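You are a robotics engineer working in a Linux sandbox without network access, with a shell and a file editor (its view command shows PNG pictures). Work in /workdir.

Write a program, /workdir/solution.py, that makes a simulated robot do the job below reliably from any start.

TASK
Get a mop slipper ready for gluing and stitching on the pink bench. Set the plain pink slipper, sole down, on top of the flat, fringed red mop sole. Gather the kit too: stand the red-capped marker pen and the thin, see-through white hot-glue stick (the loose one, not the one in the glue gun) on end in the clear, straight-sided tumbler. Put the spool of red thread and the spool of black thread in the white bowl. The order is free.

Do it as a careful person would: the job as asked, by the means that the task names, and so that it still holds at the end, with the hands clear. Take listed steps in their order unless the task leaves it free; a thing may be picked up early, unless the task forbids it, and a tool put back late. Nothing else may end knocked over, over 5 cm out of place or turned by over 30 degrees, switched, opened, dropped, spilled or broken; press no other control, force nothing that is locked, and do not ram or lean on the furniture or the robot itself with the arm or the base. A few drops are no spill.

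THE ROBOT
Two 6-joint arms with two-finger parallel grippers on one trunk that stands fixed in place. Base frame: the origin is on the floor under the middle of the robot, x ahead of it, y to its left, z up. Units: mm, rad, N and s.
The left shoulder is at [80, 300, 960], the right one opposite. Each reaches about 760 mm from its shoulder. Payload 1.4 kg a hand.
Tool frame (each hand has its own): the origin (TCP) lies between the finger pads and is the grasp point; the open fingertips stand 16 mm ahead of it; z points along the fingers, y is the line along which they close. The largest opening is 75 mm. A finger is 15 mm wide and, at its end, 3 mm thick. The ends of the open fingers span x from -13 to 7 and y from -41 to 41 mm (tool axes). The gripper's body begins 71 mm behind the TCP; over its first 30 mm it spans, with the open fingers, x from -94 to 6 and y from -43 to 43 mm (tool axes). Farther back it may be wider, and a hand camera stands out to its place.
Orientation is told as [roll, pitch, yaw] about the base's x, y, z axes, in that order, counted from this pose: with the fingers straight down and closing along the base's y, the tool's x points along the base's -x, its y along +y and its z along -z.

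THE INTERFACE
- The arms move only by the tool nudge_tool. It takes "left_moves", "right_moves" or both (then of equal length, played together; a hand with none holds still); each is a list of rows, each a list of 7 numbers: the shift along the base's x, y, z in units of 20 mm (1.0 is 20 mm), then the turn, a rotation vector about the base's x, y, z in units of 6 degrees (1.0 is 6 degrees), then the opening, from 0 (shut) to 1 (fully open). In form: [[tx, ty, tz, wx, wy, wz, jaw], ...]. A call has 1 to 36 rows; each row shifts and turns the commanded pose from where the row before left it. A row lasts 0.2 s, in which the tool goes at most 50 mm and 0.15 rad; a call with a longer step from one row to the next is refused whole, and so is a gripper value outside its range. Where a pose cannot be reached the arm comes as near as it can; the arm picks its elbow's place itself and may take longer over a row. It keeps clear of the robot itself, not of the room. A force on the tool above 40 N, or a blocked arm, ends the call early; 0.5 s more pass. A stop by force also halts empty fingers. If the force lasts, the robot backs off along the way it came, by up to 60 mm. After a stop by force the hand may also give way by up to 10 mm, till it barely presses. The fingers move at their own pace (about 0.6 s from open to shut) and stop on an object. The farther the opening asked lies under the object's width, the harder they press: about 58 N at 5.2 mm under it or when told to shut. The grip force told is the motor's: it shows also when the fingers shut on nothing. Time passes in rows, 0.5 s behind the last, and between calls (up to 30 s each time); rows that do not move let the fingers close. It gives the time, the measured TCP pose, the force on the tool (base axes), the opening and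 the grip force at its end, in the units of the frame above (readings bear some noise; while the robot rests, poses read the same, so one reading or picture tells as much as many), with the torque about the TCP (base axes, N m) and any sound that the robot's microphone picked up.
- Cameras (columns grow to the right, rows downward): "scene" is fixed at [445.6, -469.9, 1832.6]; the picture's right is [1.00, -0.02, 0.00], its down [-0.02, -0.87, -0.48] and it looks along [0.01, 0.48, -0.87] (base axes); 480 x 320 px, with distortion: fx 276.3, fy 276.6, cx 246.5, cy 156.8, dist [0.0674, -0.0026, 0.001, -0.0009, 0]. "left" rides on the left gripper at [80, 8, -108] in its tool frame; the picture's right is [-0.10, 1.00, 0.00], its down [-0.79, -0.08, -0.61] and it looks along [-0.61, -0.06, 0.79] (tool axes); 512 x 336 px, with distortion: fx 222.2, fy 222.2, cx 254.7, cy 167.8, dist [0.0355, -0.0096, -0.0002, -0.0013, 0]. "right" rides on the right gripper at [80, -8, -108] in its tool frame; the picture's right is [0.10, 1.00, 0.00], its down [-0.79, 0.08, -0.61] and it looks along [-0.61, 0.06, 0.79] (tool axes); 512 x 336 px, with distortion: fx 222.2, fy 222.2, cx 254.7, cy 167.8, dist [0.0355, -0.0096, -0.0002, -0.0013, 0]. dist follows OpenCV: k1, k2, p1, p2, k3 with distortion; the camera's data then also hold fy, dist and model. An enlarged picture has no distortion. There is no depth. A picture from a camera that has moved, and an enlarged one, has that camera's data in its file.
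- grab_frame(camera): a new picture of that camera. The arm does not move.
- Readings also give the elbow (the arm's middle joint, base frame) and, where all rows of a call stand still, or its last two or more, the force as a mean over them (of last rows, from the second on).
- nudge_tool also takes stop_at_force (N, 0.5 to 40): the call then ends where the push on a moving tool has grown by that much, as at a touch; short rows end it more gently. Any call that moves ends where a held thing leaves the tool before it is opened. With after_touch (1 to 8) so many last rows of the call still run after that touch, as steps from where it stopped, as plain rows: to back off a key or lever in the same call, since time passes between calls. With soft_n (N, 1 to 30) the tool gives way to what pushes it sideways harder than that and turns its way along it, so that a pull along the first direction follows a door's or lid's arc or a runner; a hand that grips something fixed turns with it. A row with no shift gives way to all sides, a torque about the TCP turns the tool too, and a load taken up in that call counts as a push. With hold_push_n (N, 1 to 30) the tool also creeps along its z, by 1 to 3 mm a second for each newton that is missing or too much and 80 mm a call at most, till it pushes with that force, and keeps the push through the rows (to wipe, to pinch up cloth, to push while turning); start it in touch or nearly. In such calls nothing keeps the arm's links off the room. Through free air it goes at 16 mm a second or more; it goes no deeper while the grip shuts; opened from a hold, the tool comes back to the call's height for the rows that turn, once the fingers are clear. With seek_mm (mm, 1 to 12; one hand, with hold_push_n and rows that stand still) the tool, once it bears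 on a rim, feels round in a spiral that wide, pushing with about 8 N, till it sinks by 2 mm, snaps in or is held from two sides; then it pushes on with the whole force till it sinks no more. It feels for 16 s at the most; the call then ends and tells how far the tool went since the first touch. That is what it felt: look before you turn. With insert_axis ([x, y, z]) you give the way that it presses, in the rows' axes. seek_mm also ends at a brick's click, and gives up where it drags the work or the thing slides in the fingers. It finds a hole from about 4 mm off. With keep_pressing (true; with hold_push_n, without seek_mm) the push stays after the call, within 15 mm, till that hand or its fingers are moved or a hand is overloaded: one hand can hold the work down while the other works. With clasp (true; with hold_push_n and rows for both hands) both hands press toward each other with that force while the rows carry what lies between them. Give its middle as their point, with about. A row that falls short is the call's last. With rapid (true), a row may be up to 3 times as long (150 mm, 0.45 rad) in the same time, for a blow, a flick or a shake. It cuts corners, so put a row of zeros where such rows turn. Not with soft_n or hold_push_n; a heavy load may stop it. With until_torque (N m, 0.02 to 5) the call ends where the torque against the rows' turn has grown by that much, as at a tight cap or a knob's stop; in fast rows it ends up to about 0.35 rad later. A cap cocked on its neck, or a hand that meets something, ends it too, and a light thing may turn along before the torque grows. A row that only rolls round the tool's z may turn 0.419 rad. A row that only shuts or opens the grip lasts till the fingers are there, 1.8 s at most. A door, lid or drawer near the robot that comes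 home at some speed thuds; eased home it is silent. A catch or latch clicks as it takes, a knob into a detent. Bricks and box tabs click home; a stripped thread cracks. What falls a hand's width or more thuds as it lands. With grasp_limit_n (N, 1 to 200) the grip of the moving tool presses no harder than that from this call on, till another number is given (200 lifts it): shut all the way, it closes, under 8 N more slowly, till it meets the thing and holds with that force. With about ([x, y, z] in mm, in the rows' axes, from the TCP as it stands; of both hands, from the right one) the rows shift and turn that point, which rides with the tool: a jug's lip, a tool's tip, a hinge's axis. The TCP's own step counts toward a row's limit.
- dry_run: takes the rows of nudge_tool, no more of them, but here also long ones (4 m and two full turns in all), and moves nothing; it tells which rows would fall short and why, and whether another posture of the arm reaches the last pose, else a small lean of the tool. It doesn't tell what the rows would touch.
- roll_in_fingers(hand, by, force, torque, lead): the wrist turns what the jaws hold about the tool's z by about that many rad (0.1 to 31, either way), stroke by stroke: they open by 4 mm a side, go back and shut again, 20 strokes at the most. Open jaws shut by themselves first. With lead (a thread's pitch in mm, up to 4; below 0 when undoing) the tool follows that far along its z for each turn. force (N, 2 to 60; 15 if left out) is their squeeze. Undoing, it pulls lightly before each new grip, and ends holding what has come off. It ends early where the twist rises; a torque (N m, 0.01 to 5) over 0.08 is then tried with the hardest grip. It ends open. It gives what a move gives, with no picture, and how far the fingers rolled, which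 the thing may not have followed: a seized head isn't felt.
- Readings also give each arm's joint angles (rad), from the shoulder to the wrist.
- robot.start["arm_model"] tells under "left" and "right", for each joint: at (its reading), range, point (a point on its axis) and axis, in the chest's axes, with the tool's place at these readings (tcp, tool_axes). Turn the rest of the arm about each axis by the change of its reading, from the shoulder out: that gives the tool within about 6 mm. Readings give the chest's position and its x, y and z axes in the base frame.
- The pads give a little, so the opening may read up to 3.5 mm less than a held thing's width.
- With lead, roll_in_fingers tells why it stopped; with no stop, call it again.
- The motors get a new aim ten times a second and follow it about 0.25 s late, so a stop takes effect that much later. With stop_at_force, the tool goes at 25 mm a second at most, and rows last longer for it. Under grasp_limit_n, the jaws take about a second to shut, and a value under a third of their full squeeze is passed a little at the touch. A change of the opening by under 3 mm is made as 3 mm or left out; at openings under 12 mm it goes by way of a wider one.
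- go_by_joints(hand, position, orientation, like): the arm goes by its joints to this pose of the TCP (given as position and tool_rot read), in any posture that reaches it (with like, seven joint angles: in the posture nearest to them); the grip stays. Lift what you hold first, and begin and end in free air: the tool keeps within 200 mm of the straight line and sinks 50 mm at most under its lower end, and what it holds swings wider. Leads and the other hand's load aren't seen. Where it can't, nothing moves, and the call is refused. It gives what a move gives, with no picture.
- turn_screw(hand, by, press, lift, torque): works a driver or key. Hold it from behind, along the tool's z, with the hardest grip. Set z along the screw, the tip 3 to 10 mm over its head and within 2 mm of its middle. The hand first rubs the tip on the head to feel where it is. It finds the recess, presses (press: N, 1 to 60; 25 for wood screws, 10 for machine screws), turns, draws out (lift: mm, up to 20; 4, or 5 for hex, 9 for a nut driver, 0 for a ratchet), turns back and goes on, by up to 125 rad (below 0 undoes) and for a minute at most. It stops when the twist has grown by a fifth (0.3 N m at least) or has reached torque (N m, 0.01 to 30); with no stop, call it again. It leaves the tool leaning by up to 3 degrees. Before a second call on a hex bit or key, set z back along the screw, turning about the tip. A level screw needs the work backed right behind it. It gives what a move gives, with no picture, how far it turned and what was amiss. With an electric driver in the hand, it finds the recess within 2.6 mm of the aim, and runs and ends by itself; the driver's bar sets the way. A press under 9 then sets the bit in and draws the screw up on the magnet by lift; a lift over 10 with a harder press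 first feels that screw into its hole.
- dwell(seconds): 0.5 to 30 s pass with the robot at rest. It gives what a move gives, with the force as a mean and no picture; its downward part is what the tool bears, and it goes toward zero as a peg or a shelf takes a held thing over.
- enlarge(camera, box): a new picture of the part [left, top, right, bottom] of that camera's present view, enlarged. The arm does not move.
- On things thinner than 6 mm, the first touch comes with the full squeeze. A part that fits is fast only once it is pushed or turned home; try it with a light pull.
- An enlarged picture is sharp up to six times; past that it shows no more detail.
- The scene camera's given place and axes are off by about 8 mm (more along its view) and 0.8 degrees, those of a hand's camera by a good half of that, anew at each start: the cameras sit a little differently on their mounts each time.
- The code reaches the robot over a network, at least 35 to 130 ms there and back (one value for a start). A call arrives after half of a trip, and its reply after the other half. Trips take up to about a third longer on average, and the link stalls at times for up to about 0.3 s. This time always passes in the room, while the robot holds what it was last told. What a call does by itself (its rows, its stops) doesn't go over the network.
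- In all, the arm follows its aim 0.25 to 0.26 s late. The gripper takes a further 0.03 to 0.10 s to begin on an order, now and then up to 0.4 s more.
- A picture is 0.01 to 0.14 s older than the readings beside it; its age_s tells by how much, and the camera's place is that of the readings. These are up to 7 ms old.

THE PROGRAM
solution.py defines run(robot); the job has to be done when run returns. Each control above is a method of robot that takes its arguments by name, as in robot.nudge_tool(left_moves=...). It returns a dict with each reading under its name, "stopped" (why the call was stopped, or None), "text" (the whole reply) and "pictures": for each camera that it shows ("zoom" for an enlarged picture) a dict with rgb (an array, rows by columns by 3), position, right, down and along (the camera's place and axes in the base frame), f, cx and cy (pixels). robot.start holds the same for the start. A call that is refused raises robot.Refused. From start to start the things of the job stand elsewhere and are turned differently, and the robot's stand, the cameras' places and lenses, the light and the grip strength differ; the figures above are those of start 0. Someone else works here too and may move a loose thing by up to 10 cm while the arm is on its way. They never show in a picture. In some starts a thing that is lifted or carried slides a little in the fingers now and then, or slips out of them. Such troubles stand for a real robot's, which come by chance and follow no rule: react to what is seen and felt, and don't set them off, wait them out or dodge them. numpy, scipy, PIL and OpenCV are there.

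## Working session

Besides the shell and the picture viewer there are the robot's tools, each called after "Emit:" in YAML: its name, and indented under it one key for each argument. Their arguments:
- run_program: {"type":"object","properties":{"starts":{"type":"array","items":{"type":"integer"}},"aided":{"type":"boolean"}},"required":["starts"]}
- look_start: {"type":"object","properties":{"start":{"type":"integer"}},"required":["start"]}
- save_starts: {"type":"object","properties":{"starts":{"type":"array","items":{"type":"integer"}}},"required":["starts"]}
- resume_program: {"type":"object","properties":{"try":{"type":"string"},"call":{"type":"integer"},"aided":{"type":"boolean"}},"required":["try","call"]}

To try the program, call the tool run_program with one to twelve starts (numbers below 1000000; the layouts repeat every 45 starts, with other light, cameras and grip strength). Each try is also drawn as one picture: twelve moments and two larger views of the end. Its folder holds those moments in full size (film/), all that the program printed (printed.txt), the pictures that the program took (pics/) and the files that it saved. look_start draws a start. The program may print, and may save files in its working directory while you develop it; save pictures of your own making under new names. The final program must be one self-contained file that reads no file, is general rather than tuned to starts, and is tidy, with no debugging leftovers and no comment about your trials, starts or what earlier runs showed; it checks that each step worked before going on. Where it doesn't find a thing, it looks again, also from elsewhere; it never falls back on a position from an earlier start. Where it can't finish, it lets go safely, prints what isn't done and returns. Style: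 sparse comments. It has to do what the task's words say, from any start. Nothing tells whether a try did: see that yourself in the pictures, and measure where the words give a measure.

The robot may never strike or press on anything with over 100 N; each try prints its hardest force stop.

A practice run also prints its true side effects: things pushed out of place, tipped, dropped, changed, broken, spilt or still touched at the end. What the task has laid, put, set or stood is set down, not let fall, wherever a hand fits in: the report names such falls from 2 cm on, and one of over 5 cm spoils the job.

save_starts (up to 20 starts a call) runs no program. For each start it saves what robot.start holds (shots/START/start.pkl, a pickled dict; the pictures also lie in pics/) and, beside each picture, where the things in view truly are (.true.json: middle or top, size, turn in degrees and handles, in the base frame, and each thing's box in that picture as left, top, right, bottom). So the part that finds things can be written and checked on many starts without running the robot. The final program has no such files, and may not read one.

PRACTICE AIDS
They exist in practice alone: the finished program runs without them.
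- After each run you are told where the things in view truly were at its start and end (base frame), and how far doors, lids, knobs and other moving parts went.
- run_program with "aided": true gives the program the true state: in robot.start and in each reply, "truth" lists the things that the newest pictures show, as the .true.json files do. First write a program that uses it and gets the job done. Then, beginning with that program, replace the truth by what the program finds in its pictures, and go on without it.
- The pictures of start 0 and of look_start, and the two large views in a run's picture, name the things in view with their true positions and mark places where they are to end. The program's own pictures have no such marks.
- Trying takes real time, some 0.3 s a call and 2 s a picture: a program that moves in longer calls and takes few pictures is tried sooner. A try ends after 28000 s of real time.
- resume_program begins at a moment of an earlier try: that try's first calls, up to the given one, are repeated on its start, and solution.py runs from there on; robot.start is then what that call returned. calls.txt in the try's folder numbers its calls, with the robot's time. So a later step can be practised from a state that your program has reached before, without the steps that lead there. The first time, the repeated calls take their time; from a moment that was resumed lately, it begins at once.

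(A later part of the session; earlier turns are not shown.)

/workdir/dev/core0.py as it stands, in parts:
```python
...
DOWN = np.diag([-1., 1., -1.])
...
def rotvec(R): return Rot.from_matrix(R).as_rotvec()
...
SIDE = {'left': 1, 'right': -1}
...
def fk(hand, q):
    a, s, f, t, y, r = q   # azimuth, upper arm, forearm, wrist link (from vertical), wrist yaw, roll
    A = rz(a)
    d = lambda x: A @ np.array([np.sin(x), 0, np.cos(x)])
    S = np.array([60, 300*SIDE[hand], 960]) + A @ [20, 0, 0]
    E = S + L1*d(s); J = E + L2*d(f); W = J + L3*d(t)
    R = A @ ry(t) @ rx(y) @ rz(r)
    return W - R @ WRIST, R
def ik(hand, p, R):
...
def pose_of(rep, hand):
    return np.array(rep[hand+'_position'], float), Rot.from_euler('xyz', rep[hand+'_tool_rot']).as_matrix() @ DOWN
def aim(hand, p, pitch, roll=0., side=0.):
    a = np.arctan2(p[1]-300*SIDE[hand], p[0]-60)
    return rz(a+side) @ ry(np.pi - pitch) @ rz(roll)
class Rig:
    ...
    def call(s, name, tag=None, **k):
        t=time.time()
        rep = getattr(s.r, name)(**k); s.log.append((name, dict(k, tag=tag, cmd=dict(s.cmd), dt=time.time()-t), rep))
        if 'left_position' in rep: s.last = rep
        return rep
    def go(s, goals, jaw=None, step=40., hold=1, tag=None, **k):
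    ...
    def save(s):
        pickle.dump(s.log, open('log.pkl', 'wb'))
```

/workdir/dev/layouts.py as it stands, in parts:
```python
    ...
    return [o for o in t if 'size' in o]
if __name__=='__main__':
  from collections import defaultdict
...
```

```bash
cd /workdir; ls runs/005_start1 runs/005_start1/pics; head -c 5000 runs/005_start1/printed.txt; cat runs/005_start1/calls.txt | cut -c1-200
```

```text
runs/005_start1:
calls.txt
film
film.png
log.pkl
pics
printed.txt
solution.py

runs/005_start1/pics:
000_left.json
000_left.png
000_right.json
000_right.png
000_scene.json
000_scene.png
004_zoom.json
004_zoom.png
005_zoom.json
005_zoom.png
006_zoom.json
006_zoom.png
007_zoom.json
007_zoom.png
008_zoom.json
008_zoom.png
011_left.json
011_left.png
012_right.json
012_right.png
014_left.json
014_left.png
015_right.json
015_right.png
017_left.json
017_left.png
018_right.json
018_right.png
021_left.json
021_left.png
022_right.json
022_right.png
023_scene.json
023_scene.png
024_zoom.json
024_zoom.png
025_zoom.json
025_zoom.png
dict_keys(['stopped', 'text', 't', 'left_position', 'left_tool_rot', 'left_ft_force', 'left_moment', 'left_finger_gap', 'left_finger_force', 'left_joint angles', 'left_elbow', 'right_position', 'right_tool_rot', 'right_ft_force', 'right_moment', 'right_finger_gap', 'right_finger_force', 'right_joint angles', 'right_elbow', 'chest position', 'chest axes', 'truth', 'pictures', 'arm_model'])
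[{'name': 'thread spool', 'centre': [730.0, -237.0, 821.0], 'size': [28.0, 28.0, 43.0], 'yaw': -134.0, 'tilt': 0, 'foot_top_z': [800.0, 843.0]}, {'name': 'white bowl', 'centre': [583.0, -58.0, 831.0], 'size': [150.0, 146.0, 61.0], 'yaw': -86.0, 'tilt': 0, 'foot_top_z': [800.0, 861.0]}, {'name': 'thread spool', 'centre': [619.0, -237.0, 821.0], 'size': [28.0, 28.0, 43.0], 'yaw': -105.0, 'tilt': 0, 'foot_top_z': [800.0, 843.0]}, {'name': 'glue stick', 'centre': [523.0, -211.0, 803.0], 'size': [100.0, 7.0, 7.0], 'yaw': 150.0, 'tilt': 0, 'foot_top_z': [800.0, 807.0]}, {'name': 'tumbler', 'centre': [624.0, -368.0, 855.0], 'size': [72.0, 70.0, 110.0], 'yaw': -164.0, 'tilt': 0, 'foot_top_z': [800.0, 910.0]}, {'name': 'marker pen', 'centre': [508.0, -399.0, 809.0], 'size': [135.0, 20.0, 18.0], 'yaw': 127.0, 'tilt': 0, 'foot_top_z': [800.0, 818.0]}, {'name': 'right-foot plain slipper', 'centre': [600.0, 111.0, 834.0], 'size': [270.0, 104.0, 69.0], 'yaw': 0.0, 'tilt': 0, 'foot_top_z': [800.0, 869.0]}, {'name': 'mop sole', 'centre': [681.0, 343.0, 808.0], 'size': [322.0, 156.0, 16.0], 'yaw': -162.0, 'tilt': 0, 'foot_top_z': [800.0, 816.0]}, {'name': 'mending drawer', 'centre': [670.0, -333.0, 673.0], 'handles': [[462.0, -333.0, 668.0]], 'moves': 'slides', 'axis': [-1.0, 0.0, 0.0], 'now': 0.0, 'shut_open': [0.0, 340.0]}, {'name': 'craft drawer', 'centre': [670.0, 200.0, 673.0], 'handles': [[462.0, 200.0, 668.0]], 'moves': 'slides', 'axis': [-1.0, 0.0, 0.0], 'now': 0.0, 'shut_open': [0.0, 340.0]}]
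up left t 1.6 err [-1.3 -0.3 -5.9] [ 0.12  0.52 -0.12] F [0.5, -1.8, -1.2] 74.9 None None
up right t 1.6 err [ 0.7 -0.3 -4.9] [ 0.29  0.57 -0.  ] F [0.4, 0.2, -1.7] 74.9 None None
t: 1.6
left_position: [328.7, 299.7, 994.1]
left_tool_rot: [0.002, 0.009, -0.002]
left_ft_force: [0.5, -1.8, -1.2]
left_moment: [0.07, -0.08, 0.05]
left_finger_gap: 74.9
left_finger_force: 0.1
left_joint angles: [0.002, 0.162, 0.0, 1.595, 1.393, 1.573, 0.0]
left_elbow: [123.0, 300.0, 1221.0]
right_position: [330.7, -300.3, 995.1]
right_tool_rot: [0.005, 0.01, 0.0]
right_ft_force: [0.4, 0.2, -1.7]
right_moment: [0.0, -0.05, -0.02]
right_finger_gap: 74.9
right_finger_force: 0.1
right_joint angles: [-0.005, 0.173, 0.0, 1.58, 1.4, 1.566, -0.003]
right_elbow: [125.0, -300.0, 1219.9]
left joints allow a turn about the tool's z of: [2.094, -2.094]
right joints allow a turn about the tool's z of: [2.094, -2.094]
chest position: [0.0, -0.0, 960.0]
chest axes: [[1.0, 0.0, 0.0], [0.0, 1.0, 0.0], [0.0, 0.0, 1.0]]
same left t 2.6 err [-1.2 -0.3 -5.9] [ 0.12  0.52 -0.12] F [-0.4, -0.5, -2.0] 74.9 None None
same right t 2.6 err [ 0.7 -0.3 -4.9] [ 0.29  0.57 -0.  ] F [0.3, 0.4, -2.2] 74.9 None None
same left t 3.6 err [-1.2 -0.3 -5.9] [ 0.12  0.52 -0.12] F [0.3, -1.0, -1.5] 74.9 None None
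same right t 3.6 err [ 0.7 -0.3 -4.9] [ 0.29  0.57 -0.  ] F [0.1, 0.7, -2.4] 74.9 None None
3.02 times; it has an f, cx and cy of its own dict_keys(['stopped', 'text', '3.02 times; it has an f, cx and cy of its own', 'truth', 'pictures']) {'position': array([ 542.6, -857.6, 1543.6]), 'right': array([0.9965, 0.0841, 0.    ]), 'down': array([ 0.0546, -0.6467, -0.7608]), 'along': array([-0.064 ,  0.7581, -0.649 ]), 'f': 1019.5, 'cx': 122.2, 'cy': 9.5, 'age_s': 0.061} (320, 480, 3)
None
None
pose left t 5.4 err [-98.9  34.5 -34.1] [ 0.02 -0.52  4.5 ] F [-7.7, 0.9, -4.2] 74.9 None None
pose right t 5.4 err [-99.1 -35.6 -33.9] [ 0.13 -0.22 -4.38] F [-9.0, -1.3, -5.2] 74.9 None None
[-1.13150982e-01  3.66085083e-01  1.47030442e+00  2.64159265e+00
  4.02731688e-18  2.43148590e-18]
[ 1.13150982e-01  3.66085083e-01  1.47030442e+00  2.64159265e+00
 -4.02731688e-18 -2.43148590e-18]
pose left t 7.3 err [-99.1  33.2 -35.5] [-1.87  0.7   4.07] F [4.4, -1.3, 2.1] 74.9 None None
pose right t 7.3 err [-96.9 -34.  -34.6] [ 1.94  0.36 -4.04] F [4.5, 0.7, 1.4] 74.9 None None
[-9.23293347e-02  3.65094229e-01  1.73089835e+00  2.14159265e+00
  2.55657228e-17  1.84909996e-17]
[ 9.23293347e-02  3.65094229e-01  1.73089835e+00  2.14159265e+00
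 -2.55657228e-17 -1.84909996e-17]
pose left t 9.2 err [-100.1   32.   -31.9] [-3.62  0.08  2.34] F [-2.9, -0.4, -0.1] 74.9 None None
pose right t 9.2 err [-100.7  -32.   -28.7] [ 3.34 -0.08 -2.37] F [0.4, -0.2, 1.4] 74.9 None None
[-8.45437555e-02  4.78626254e-01  2.13131944e+00  1.64159265e+00
  8.40349603e-18  5.07941833e-19]
[ 8.45437555e-02  4.78626254e-01  2.13131944e+00  1.64159265e+00
 -8.40349603e-18 -5.07941833e-19]
pose left t 11.3 err [-99.8  32.1 -29.4] [-4.28 -0.21  0.07] F [0.1, 0.2, 2.9] 74.9 None None
pose right t 11.3 err [-99.6 -31.7 -28.1] [ 4.11 -0.06 -0.29] F [-0.2,1 1.6 s nudge_tool
2 2.6 s nudge_tool
3 3.6 s nudge_tool
4 3.8 s enlarge
5 3.9 s enlarge
6 4.0 s enlarge
7 4.2 s enlarge
8 4.3 s enlarge
9 5.4 s nudge_tool
10 5.5 s grab_frame
11 5.6 s grab_frame
12 7.3 s nudge_tool
13 7.4 s grab_frame
14 7.5 s grab_frame
15 9.2 s nudge_tool
16 9.3 s grab_frame
17 9.4 s grab_frame
18 11.3 s nudge_tool
19 11.4 s grab_frame
20 11.6 s grab_frame
21 11.7 s grab_frame
22 11.8 s enlarge
23 12.0 s enlarge
```

View /workdir/runs/005_start1/film.png

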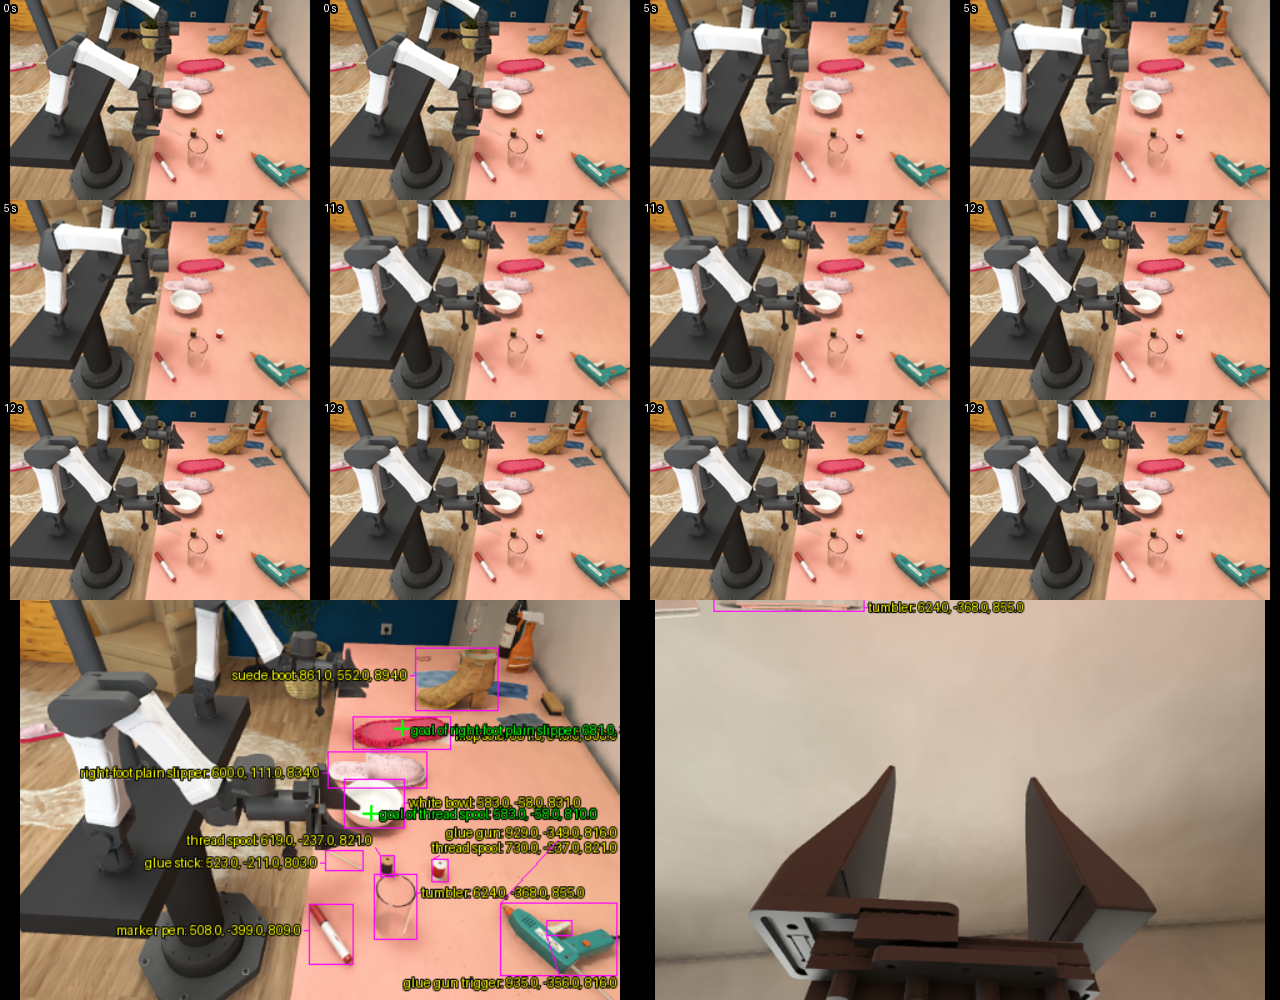

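```bash
cd /workdir; cat > dev/tile.py <<'E'
import sys,cv2,numpy as np
def tile(ims,cols,out,scale=1.0,labels=None):
    H=max(i.shape[0] for i in ims);W=max(i.shape[1] for i in ims)
    T=[]
    for k,i in enumerate(ims):
        if i.ndim==2: i=cv2.cvtColor(i,cv2.COLOR_GRAY2BGR)
        t=np.zeros((H,W,3),np.uint8);t[:i.shape[0],:i.shape[1]]=i
        if scale!=1: t=cv2.resize(t,None,fx=scale,fy=scale,interpolation=cv2.INTER_CUBIC if scale>1 else cv2.INTER_AREA)
        if labels: cv2.putText(t,str(labels[k]),(4,16),0,0.5,(0,255,255),1)
        T.append(t)
    while len(T)%cols: T.append(np.zeros_like(T[0]))
    cv2.imwrite(out,np.vstack([np.hstack(T[i:i+cols]) for i in range(0,len(T),cols)]))
if __name__=='__main__':
    fs=sys.argv[3:]
    tile([cv2.imread(f) for f in fs],int(sys.argv[1]),'/workdir/dev/a.png',float(sys.argv[2]),[f.split('/')[-1] for f in fs])
E
python3 dev/tile.py 3 1.3 runs/005_start1/pics/*zoom.png runs/005_start1/pics/01[25]_right.png; python3 -c "
import pickle
for n,k,r in pickle.load(open('runs/005_start1/log.pkl','rb')):
    if k: print(n,round(k['dt'],3))
"
```

```text
nudge_tool 1.087
nudge_tool 0.641
nudge_tool 0.614
enlarge 0.415
enlarge 0.334
enlarge 0.31
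enlarge 0.364
enlarge 0.328
nudge_tool 0.704
grab_frame 0.504
grab_frame 0.36
nudge_tool 1.003
grab_frame 0.436
grab_frame 0.366
nudge_tool 0.99
grab_frame 0.43
grab_frame 0.358
nudge_tool 1.124
grab_frame 0.501
grab_frame 0.342
grab_frame 0.351
enlarge 0.459
enlarge 0.307
```

View /workdir/dev/a.png

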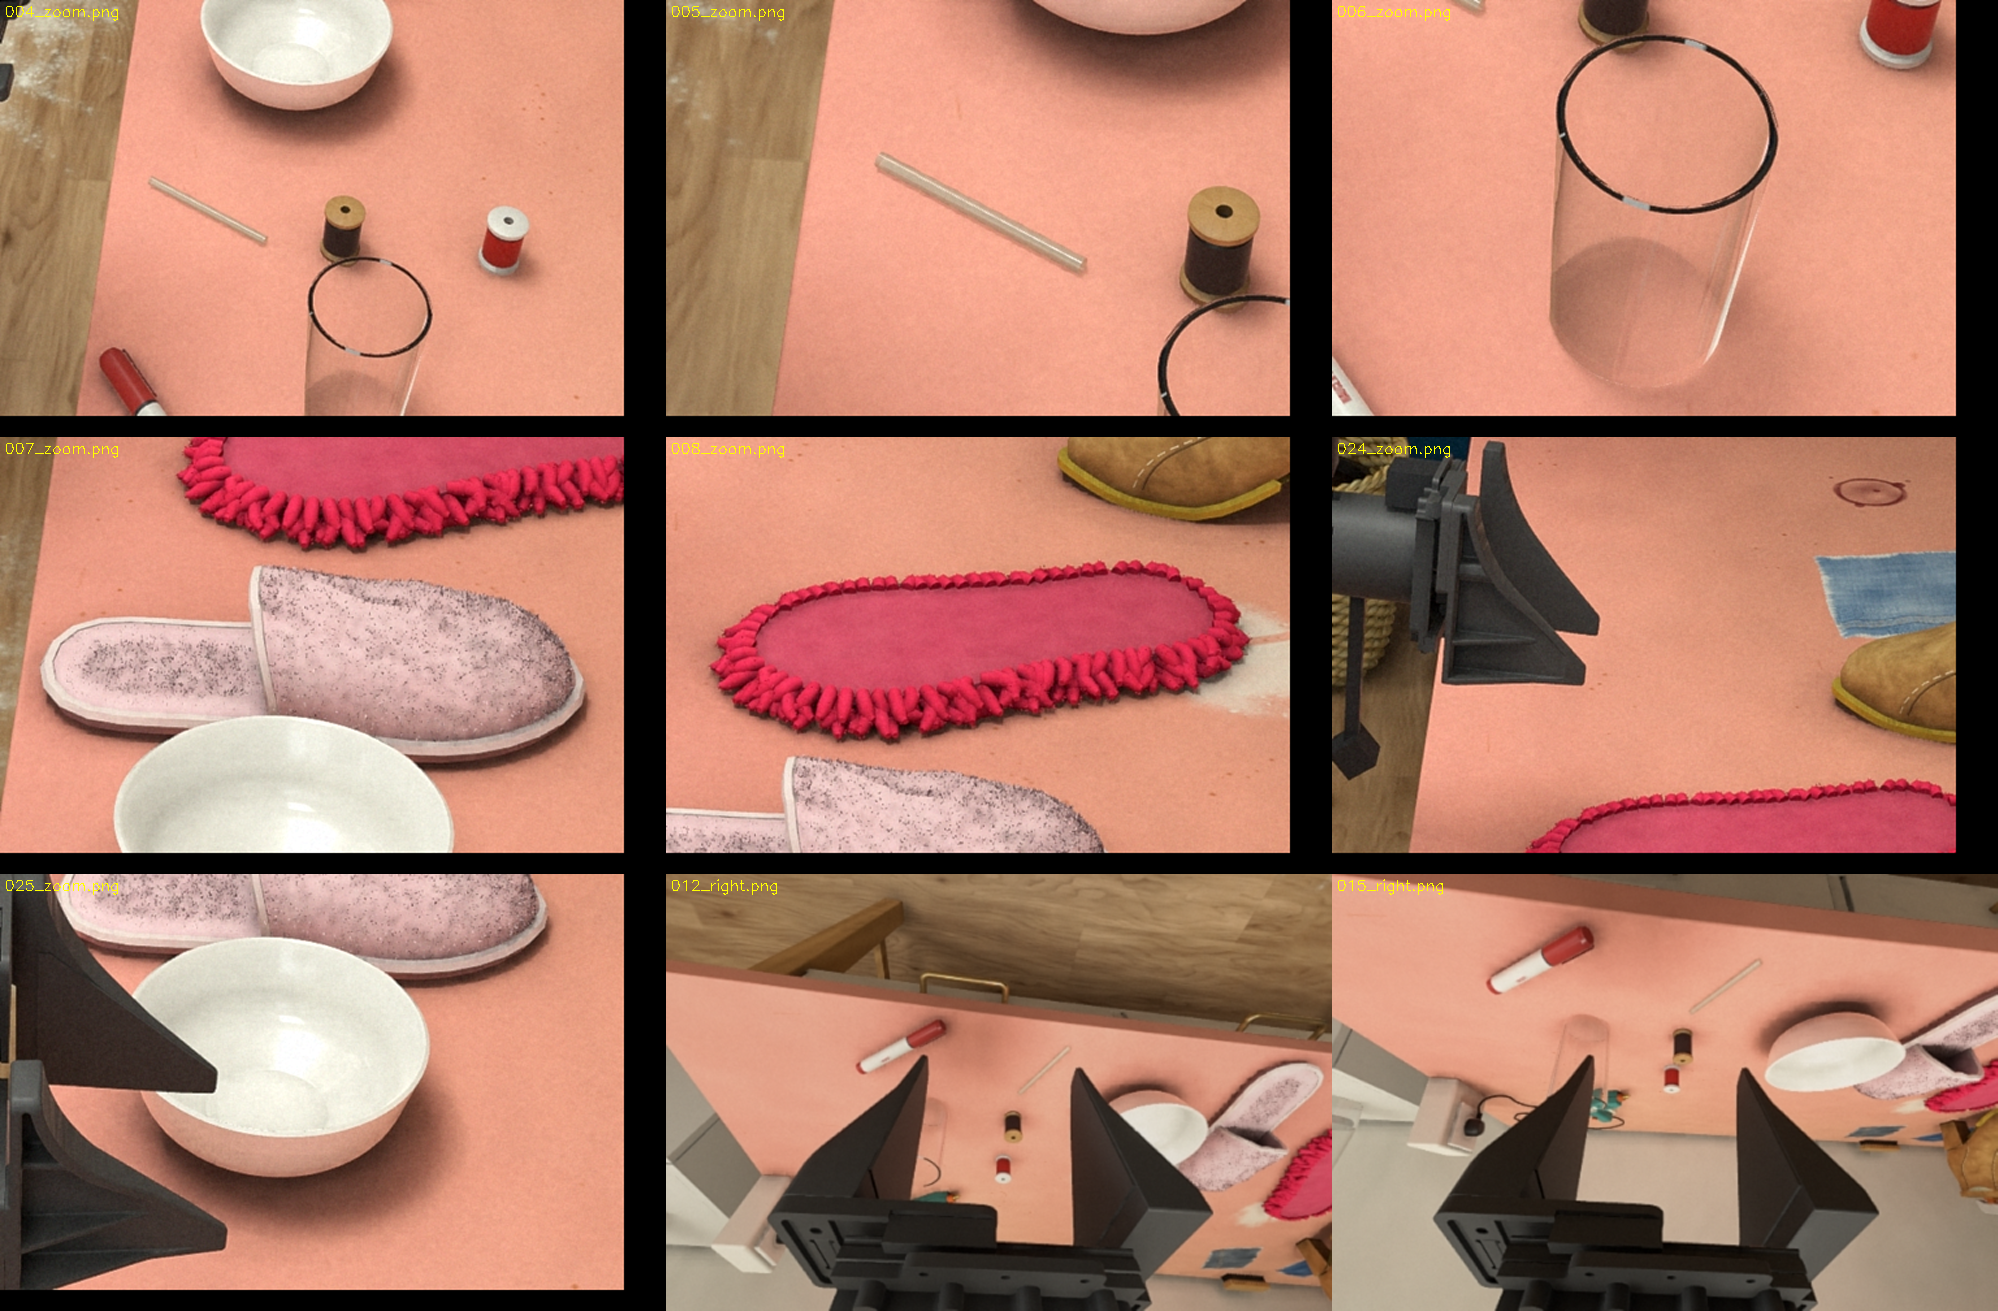

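```bash
cd /workdir; cat > dev/ex2.py <<'E'
def ok(h,p,R):
    q=ik(h,p,R)
    return q is not None and abs(q[3]-q[2]-0.24)<1.5 and abs(q[4])<1.5 and abs(q[5])<2.05 and q[2]-q[1]>0.25
def gojoint(g, goals, jaw=None, tag=None):
    N=1
    Q={h:(ik(h,*g.cmd[h]),ik(h,*goals[h])) for h in goals}
    for h,(a,b) in Q.items():
        N=max(N,int(np.ceil(np.abs(b-a)@[1,0,0,1,1,1]/0.14)),int(np.ceil(np.abs(b-a)@[600,270,260,250,170,45]/45)))
    N=min(N,34)
    mv={}
    for h,(a,b) in Q.items():
        if jaw is not None: g.jaw[h]=jaw
        rows=[];p0,R0=g.cmd[h]
        for i in range(1,N+1):
            p,R=fk(h,a+(b-a)*i/N)
            rows.append([float(x) for x in list((p-p0)/20)+list(rotvec(R@R0.T)/np.radians(6))+[g.jaw[h]]]);p0,R0=p,R
        mv[h+'_moves']=rows+[[0]*6+[g.jaw[h]]];g.cmd[h]=goals[h]
    rep=g.call('nudge_tool',tag=tag,**mv)
    for h in goals:
        p,R=pose_of(rep,h)
        print(tag,h,'t',rep['t'],'err',np.round(p-g.cmd[h][0],1),np.round(np.degrees(rotvec(R@g.cmd[h][1].T)),2),'F',rep[h+'_ft_force'],rep[h+'_finger_gap'],rep['stopped'])
def run(robot):
    g = Rig(robot)
    try:
        g.go({h: (np.array([350., 300*SIDE[h], 980]), DOWN) for h in SIDE}, tag='up')
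        for j in (1,0.5,0.,1):
            g.go({h: g.cmd[h] for h in SIDE}, jaw=j, hold=4, tag='jaw')
            for h in SIDE: g.call('grab_frame', camera=h, tag='jaw')
        gojoint(g,{h: (np.array([260., 300*SIDE[h], 980]), DOWN) for h in SIDE}, tag='park')
        pic = robot.start['pictures']['scene']
        Rc = np.array([pic['right'], pic['down'], pic['along']])
        def zoom(X, mm, tag):
            c = Rc @ (np.array(X)-pic['position']); u = c[:2]/c[2]*pic['f']+[pic['cx'], pic['cy']]
            w = max(80, mm*pic['f']/c[2]); u=np.clip(u,[w/2,w/3],[480-w/2,320-w/3])
            return g.call('enlarge', camera='scene', tag=tag, box=[float(u[0]-w/2), float(u[1]-w/3), float(u[0]+w/2), float(u[1]+w/3)])
        g.call('grab_frame', camera='scene', tag='scene')
        for y in (-380,-120,150,430): zoom([620,y,820],700,'tile')
        for o in robot.start['truth']:
            if 'size' in o: zoom(o['centre'], o['size'][0]*1.5, o['name'])
        rng=np.random.default_rng(int(abs(pic['position'][0])))
        for i in range(12):
            goals={}
            for h in SIDE:
                while True:
                    pitch=rng.uniform(-0.1,0.7);az=rng.uniform(-0.15,0.4)*-SIDE[h];r=rng.uniform(300,520)
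                    p=np.array([60+r*np.cos(az),300*SIDE[h]+r*np.sin(az),rng.uniform(950,1010)])
                    R=aim(h,p,pitch,rng.uniform(-1,1)*(0.3 if i<6 else 1.3),rng.uniform(-.3,.3))
                    if ok(h,p,R) and abs(p[1])>140: break
                goals[h]=(p,R)
            gojoint(g,goals,tag='pose')
            for h in SIDE: g.call('grab_frame', camera=h, tag='pose')
    finally:
        g.save()
E
cat dev/core0.py dev/ex2.py > solution.py
```

```text
(no output)
```

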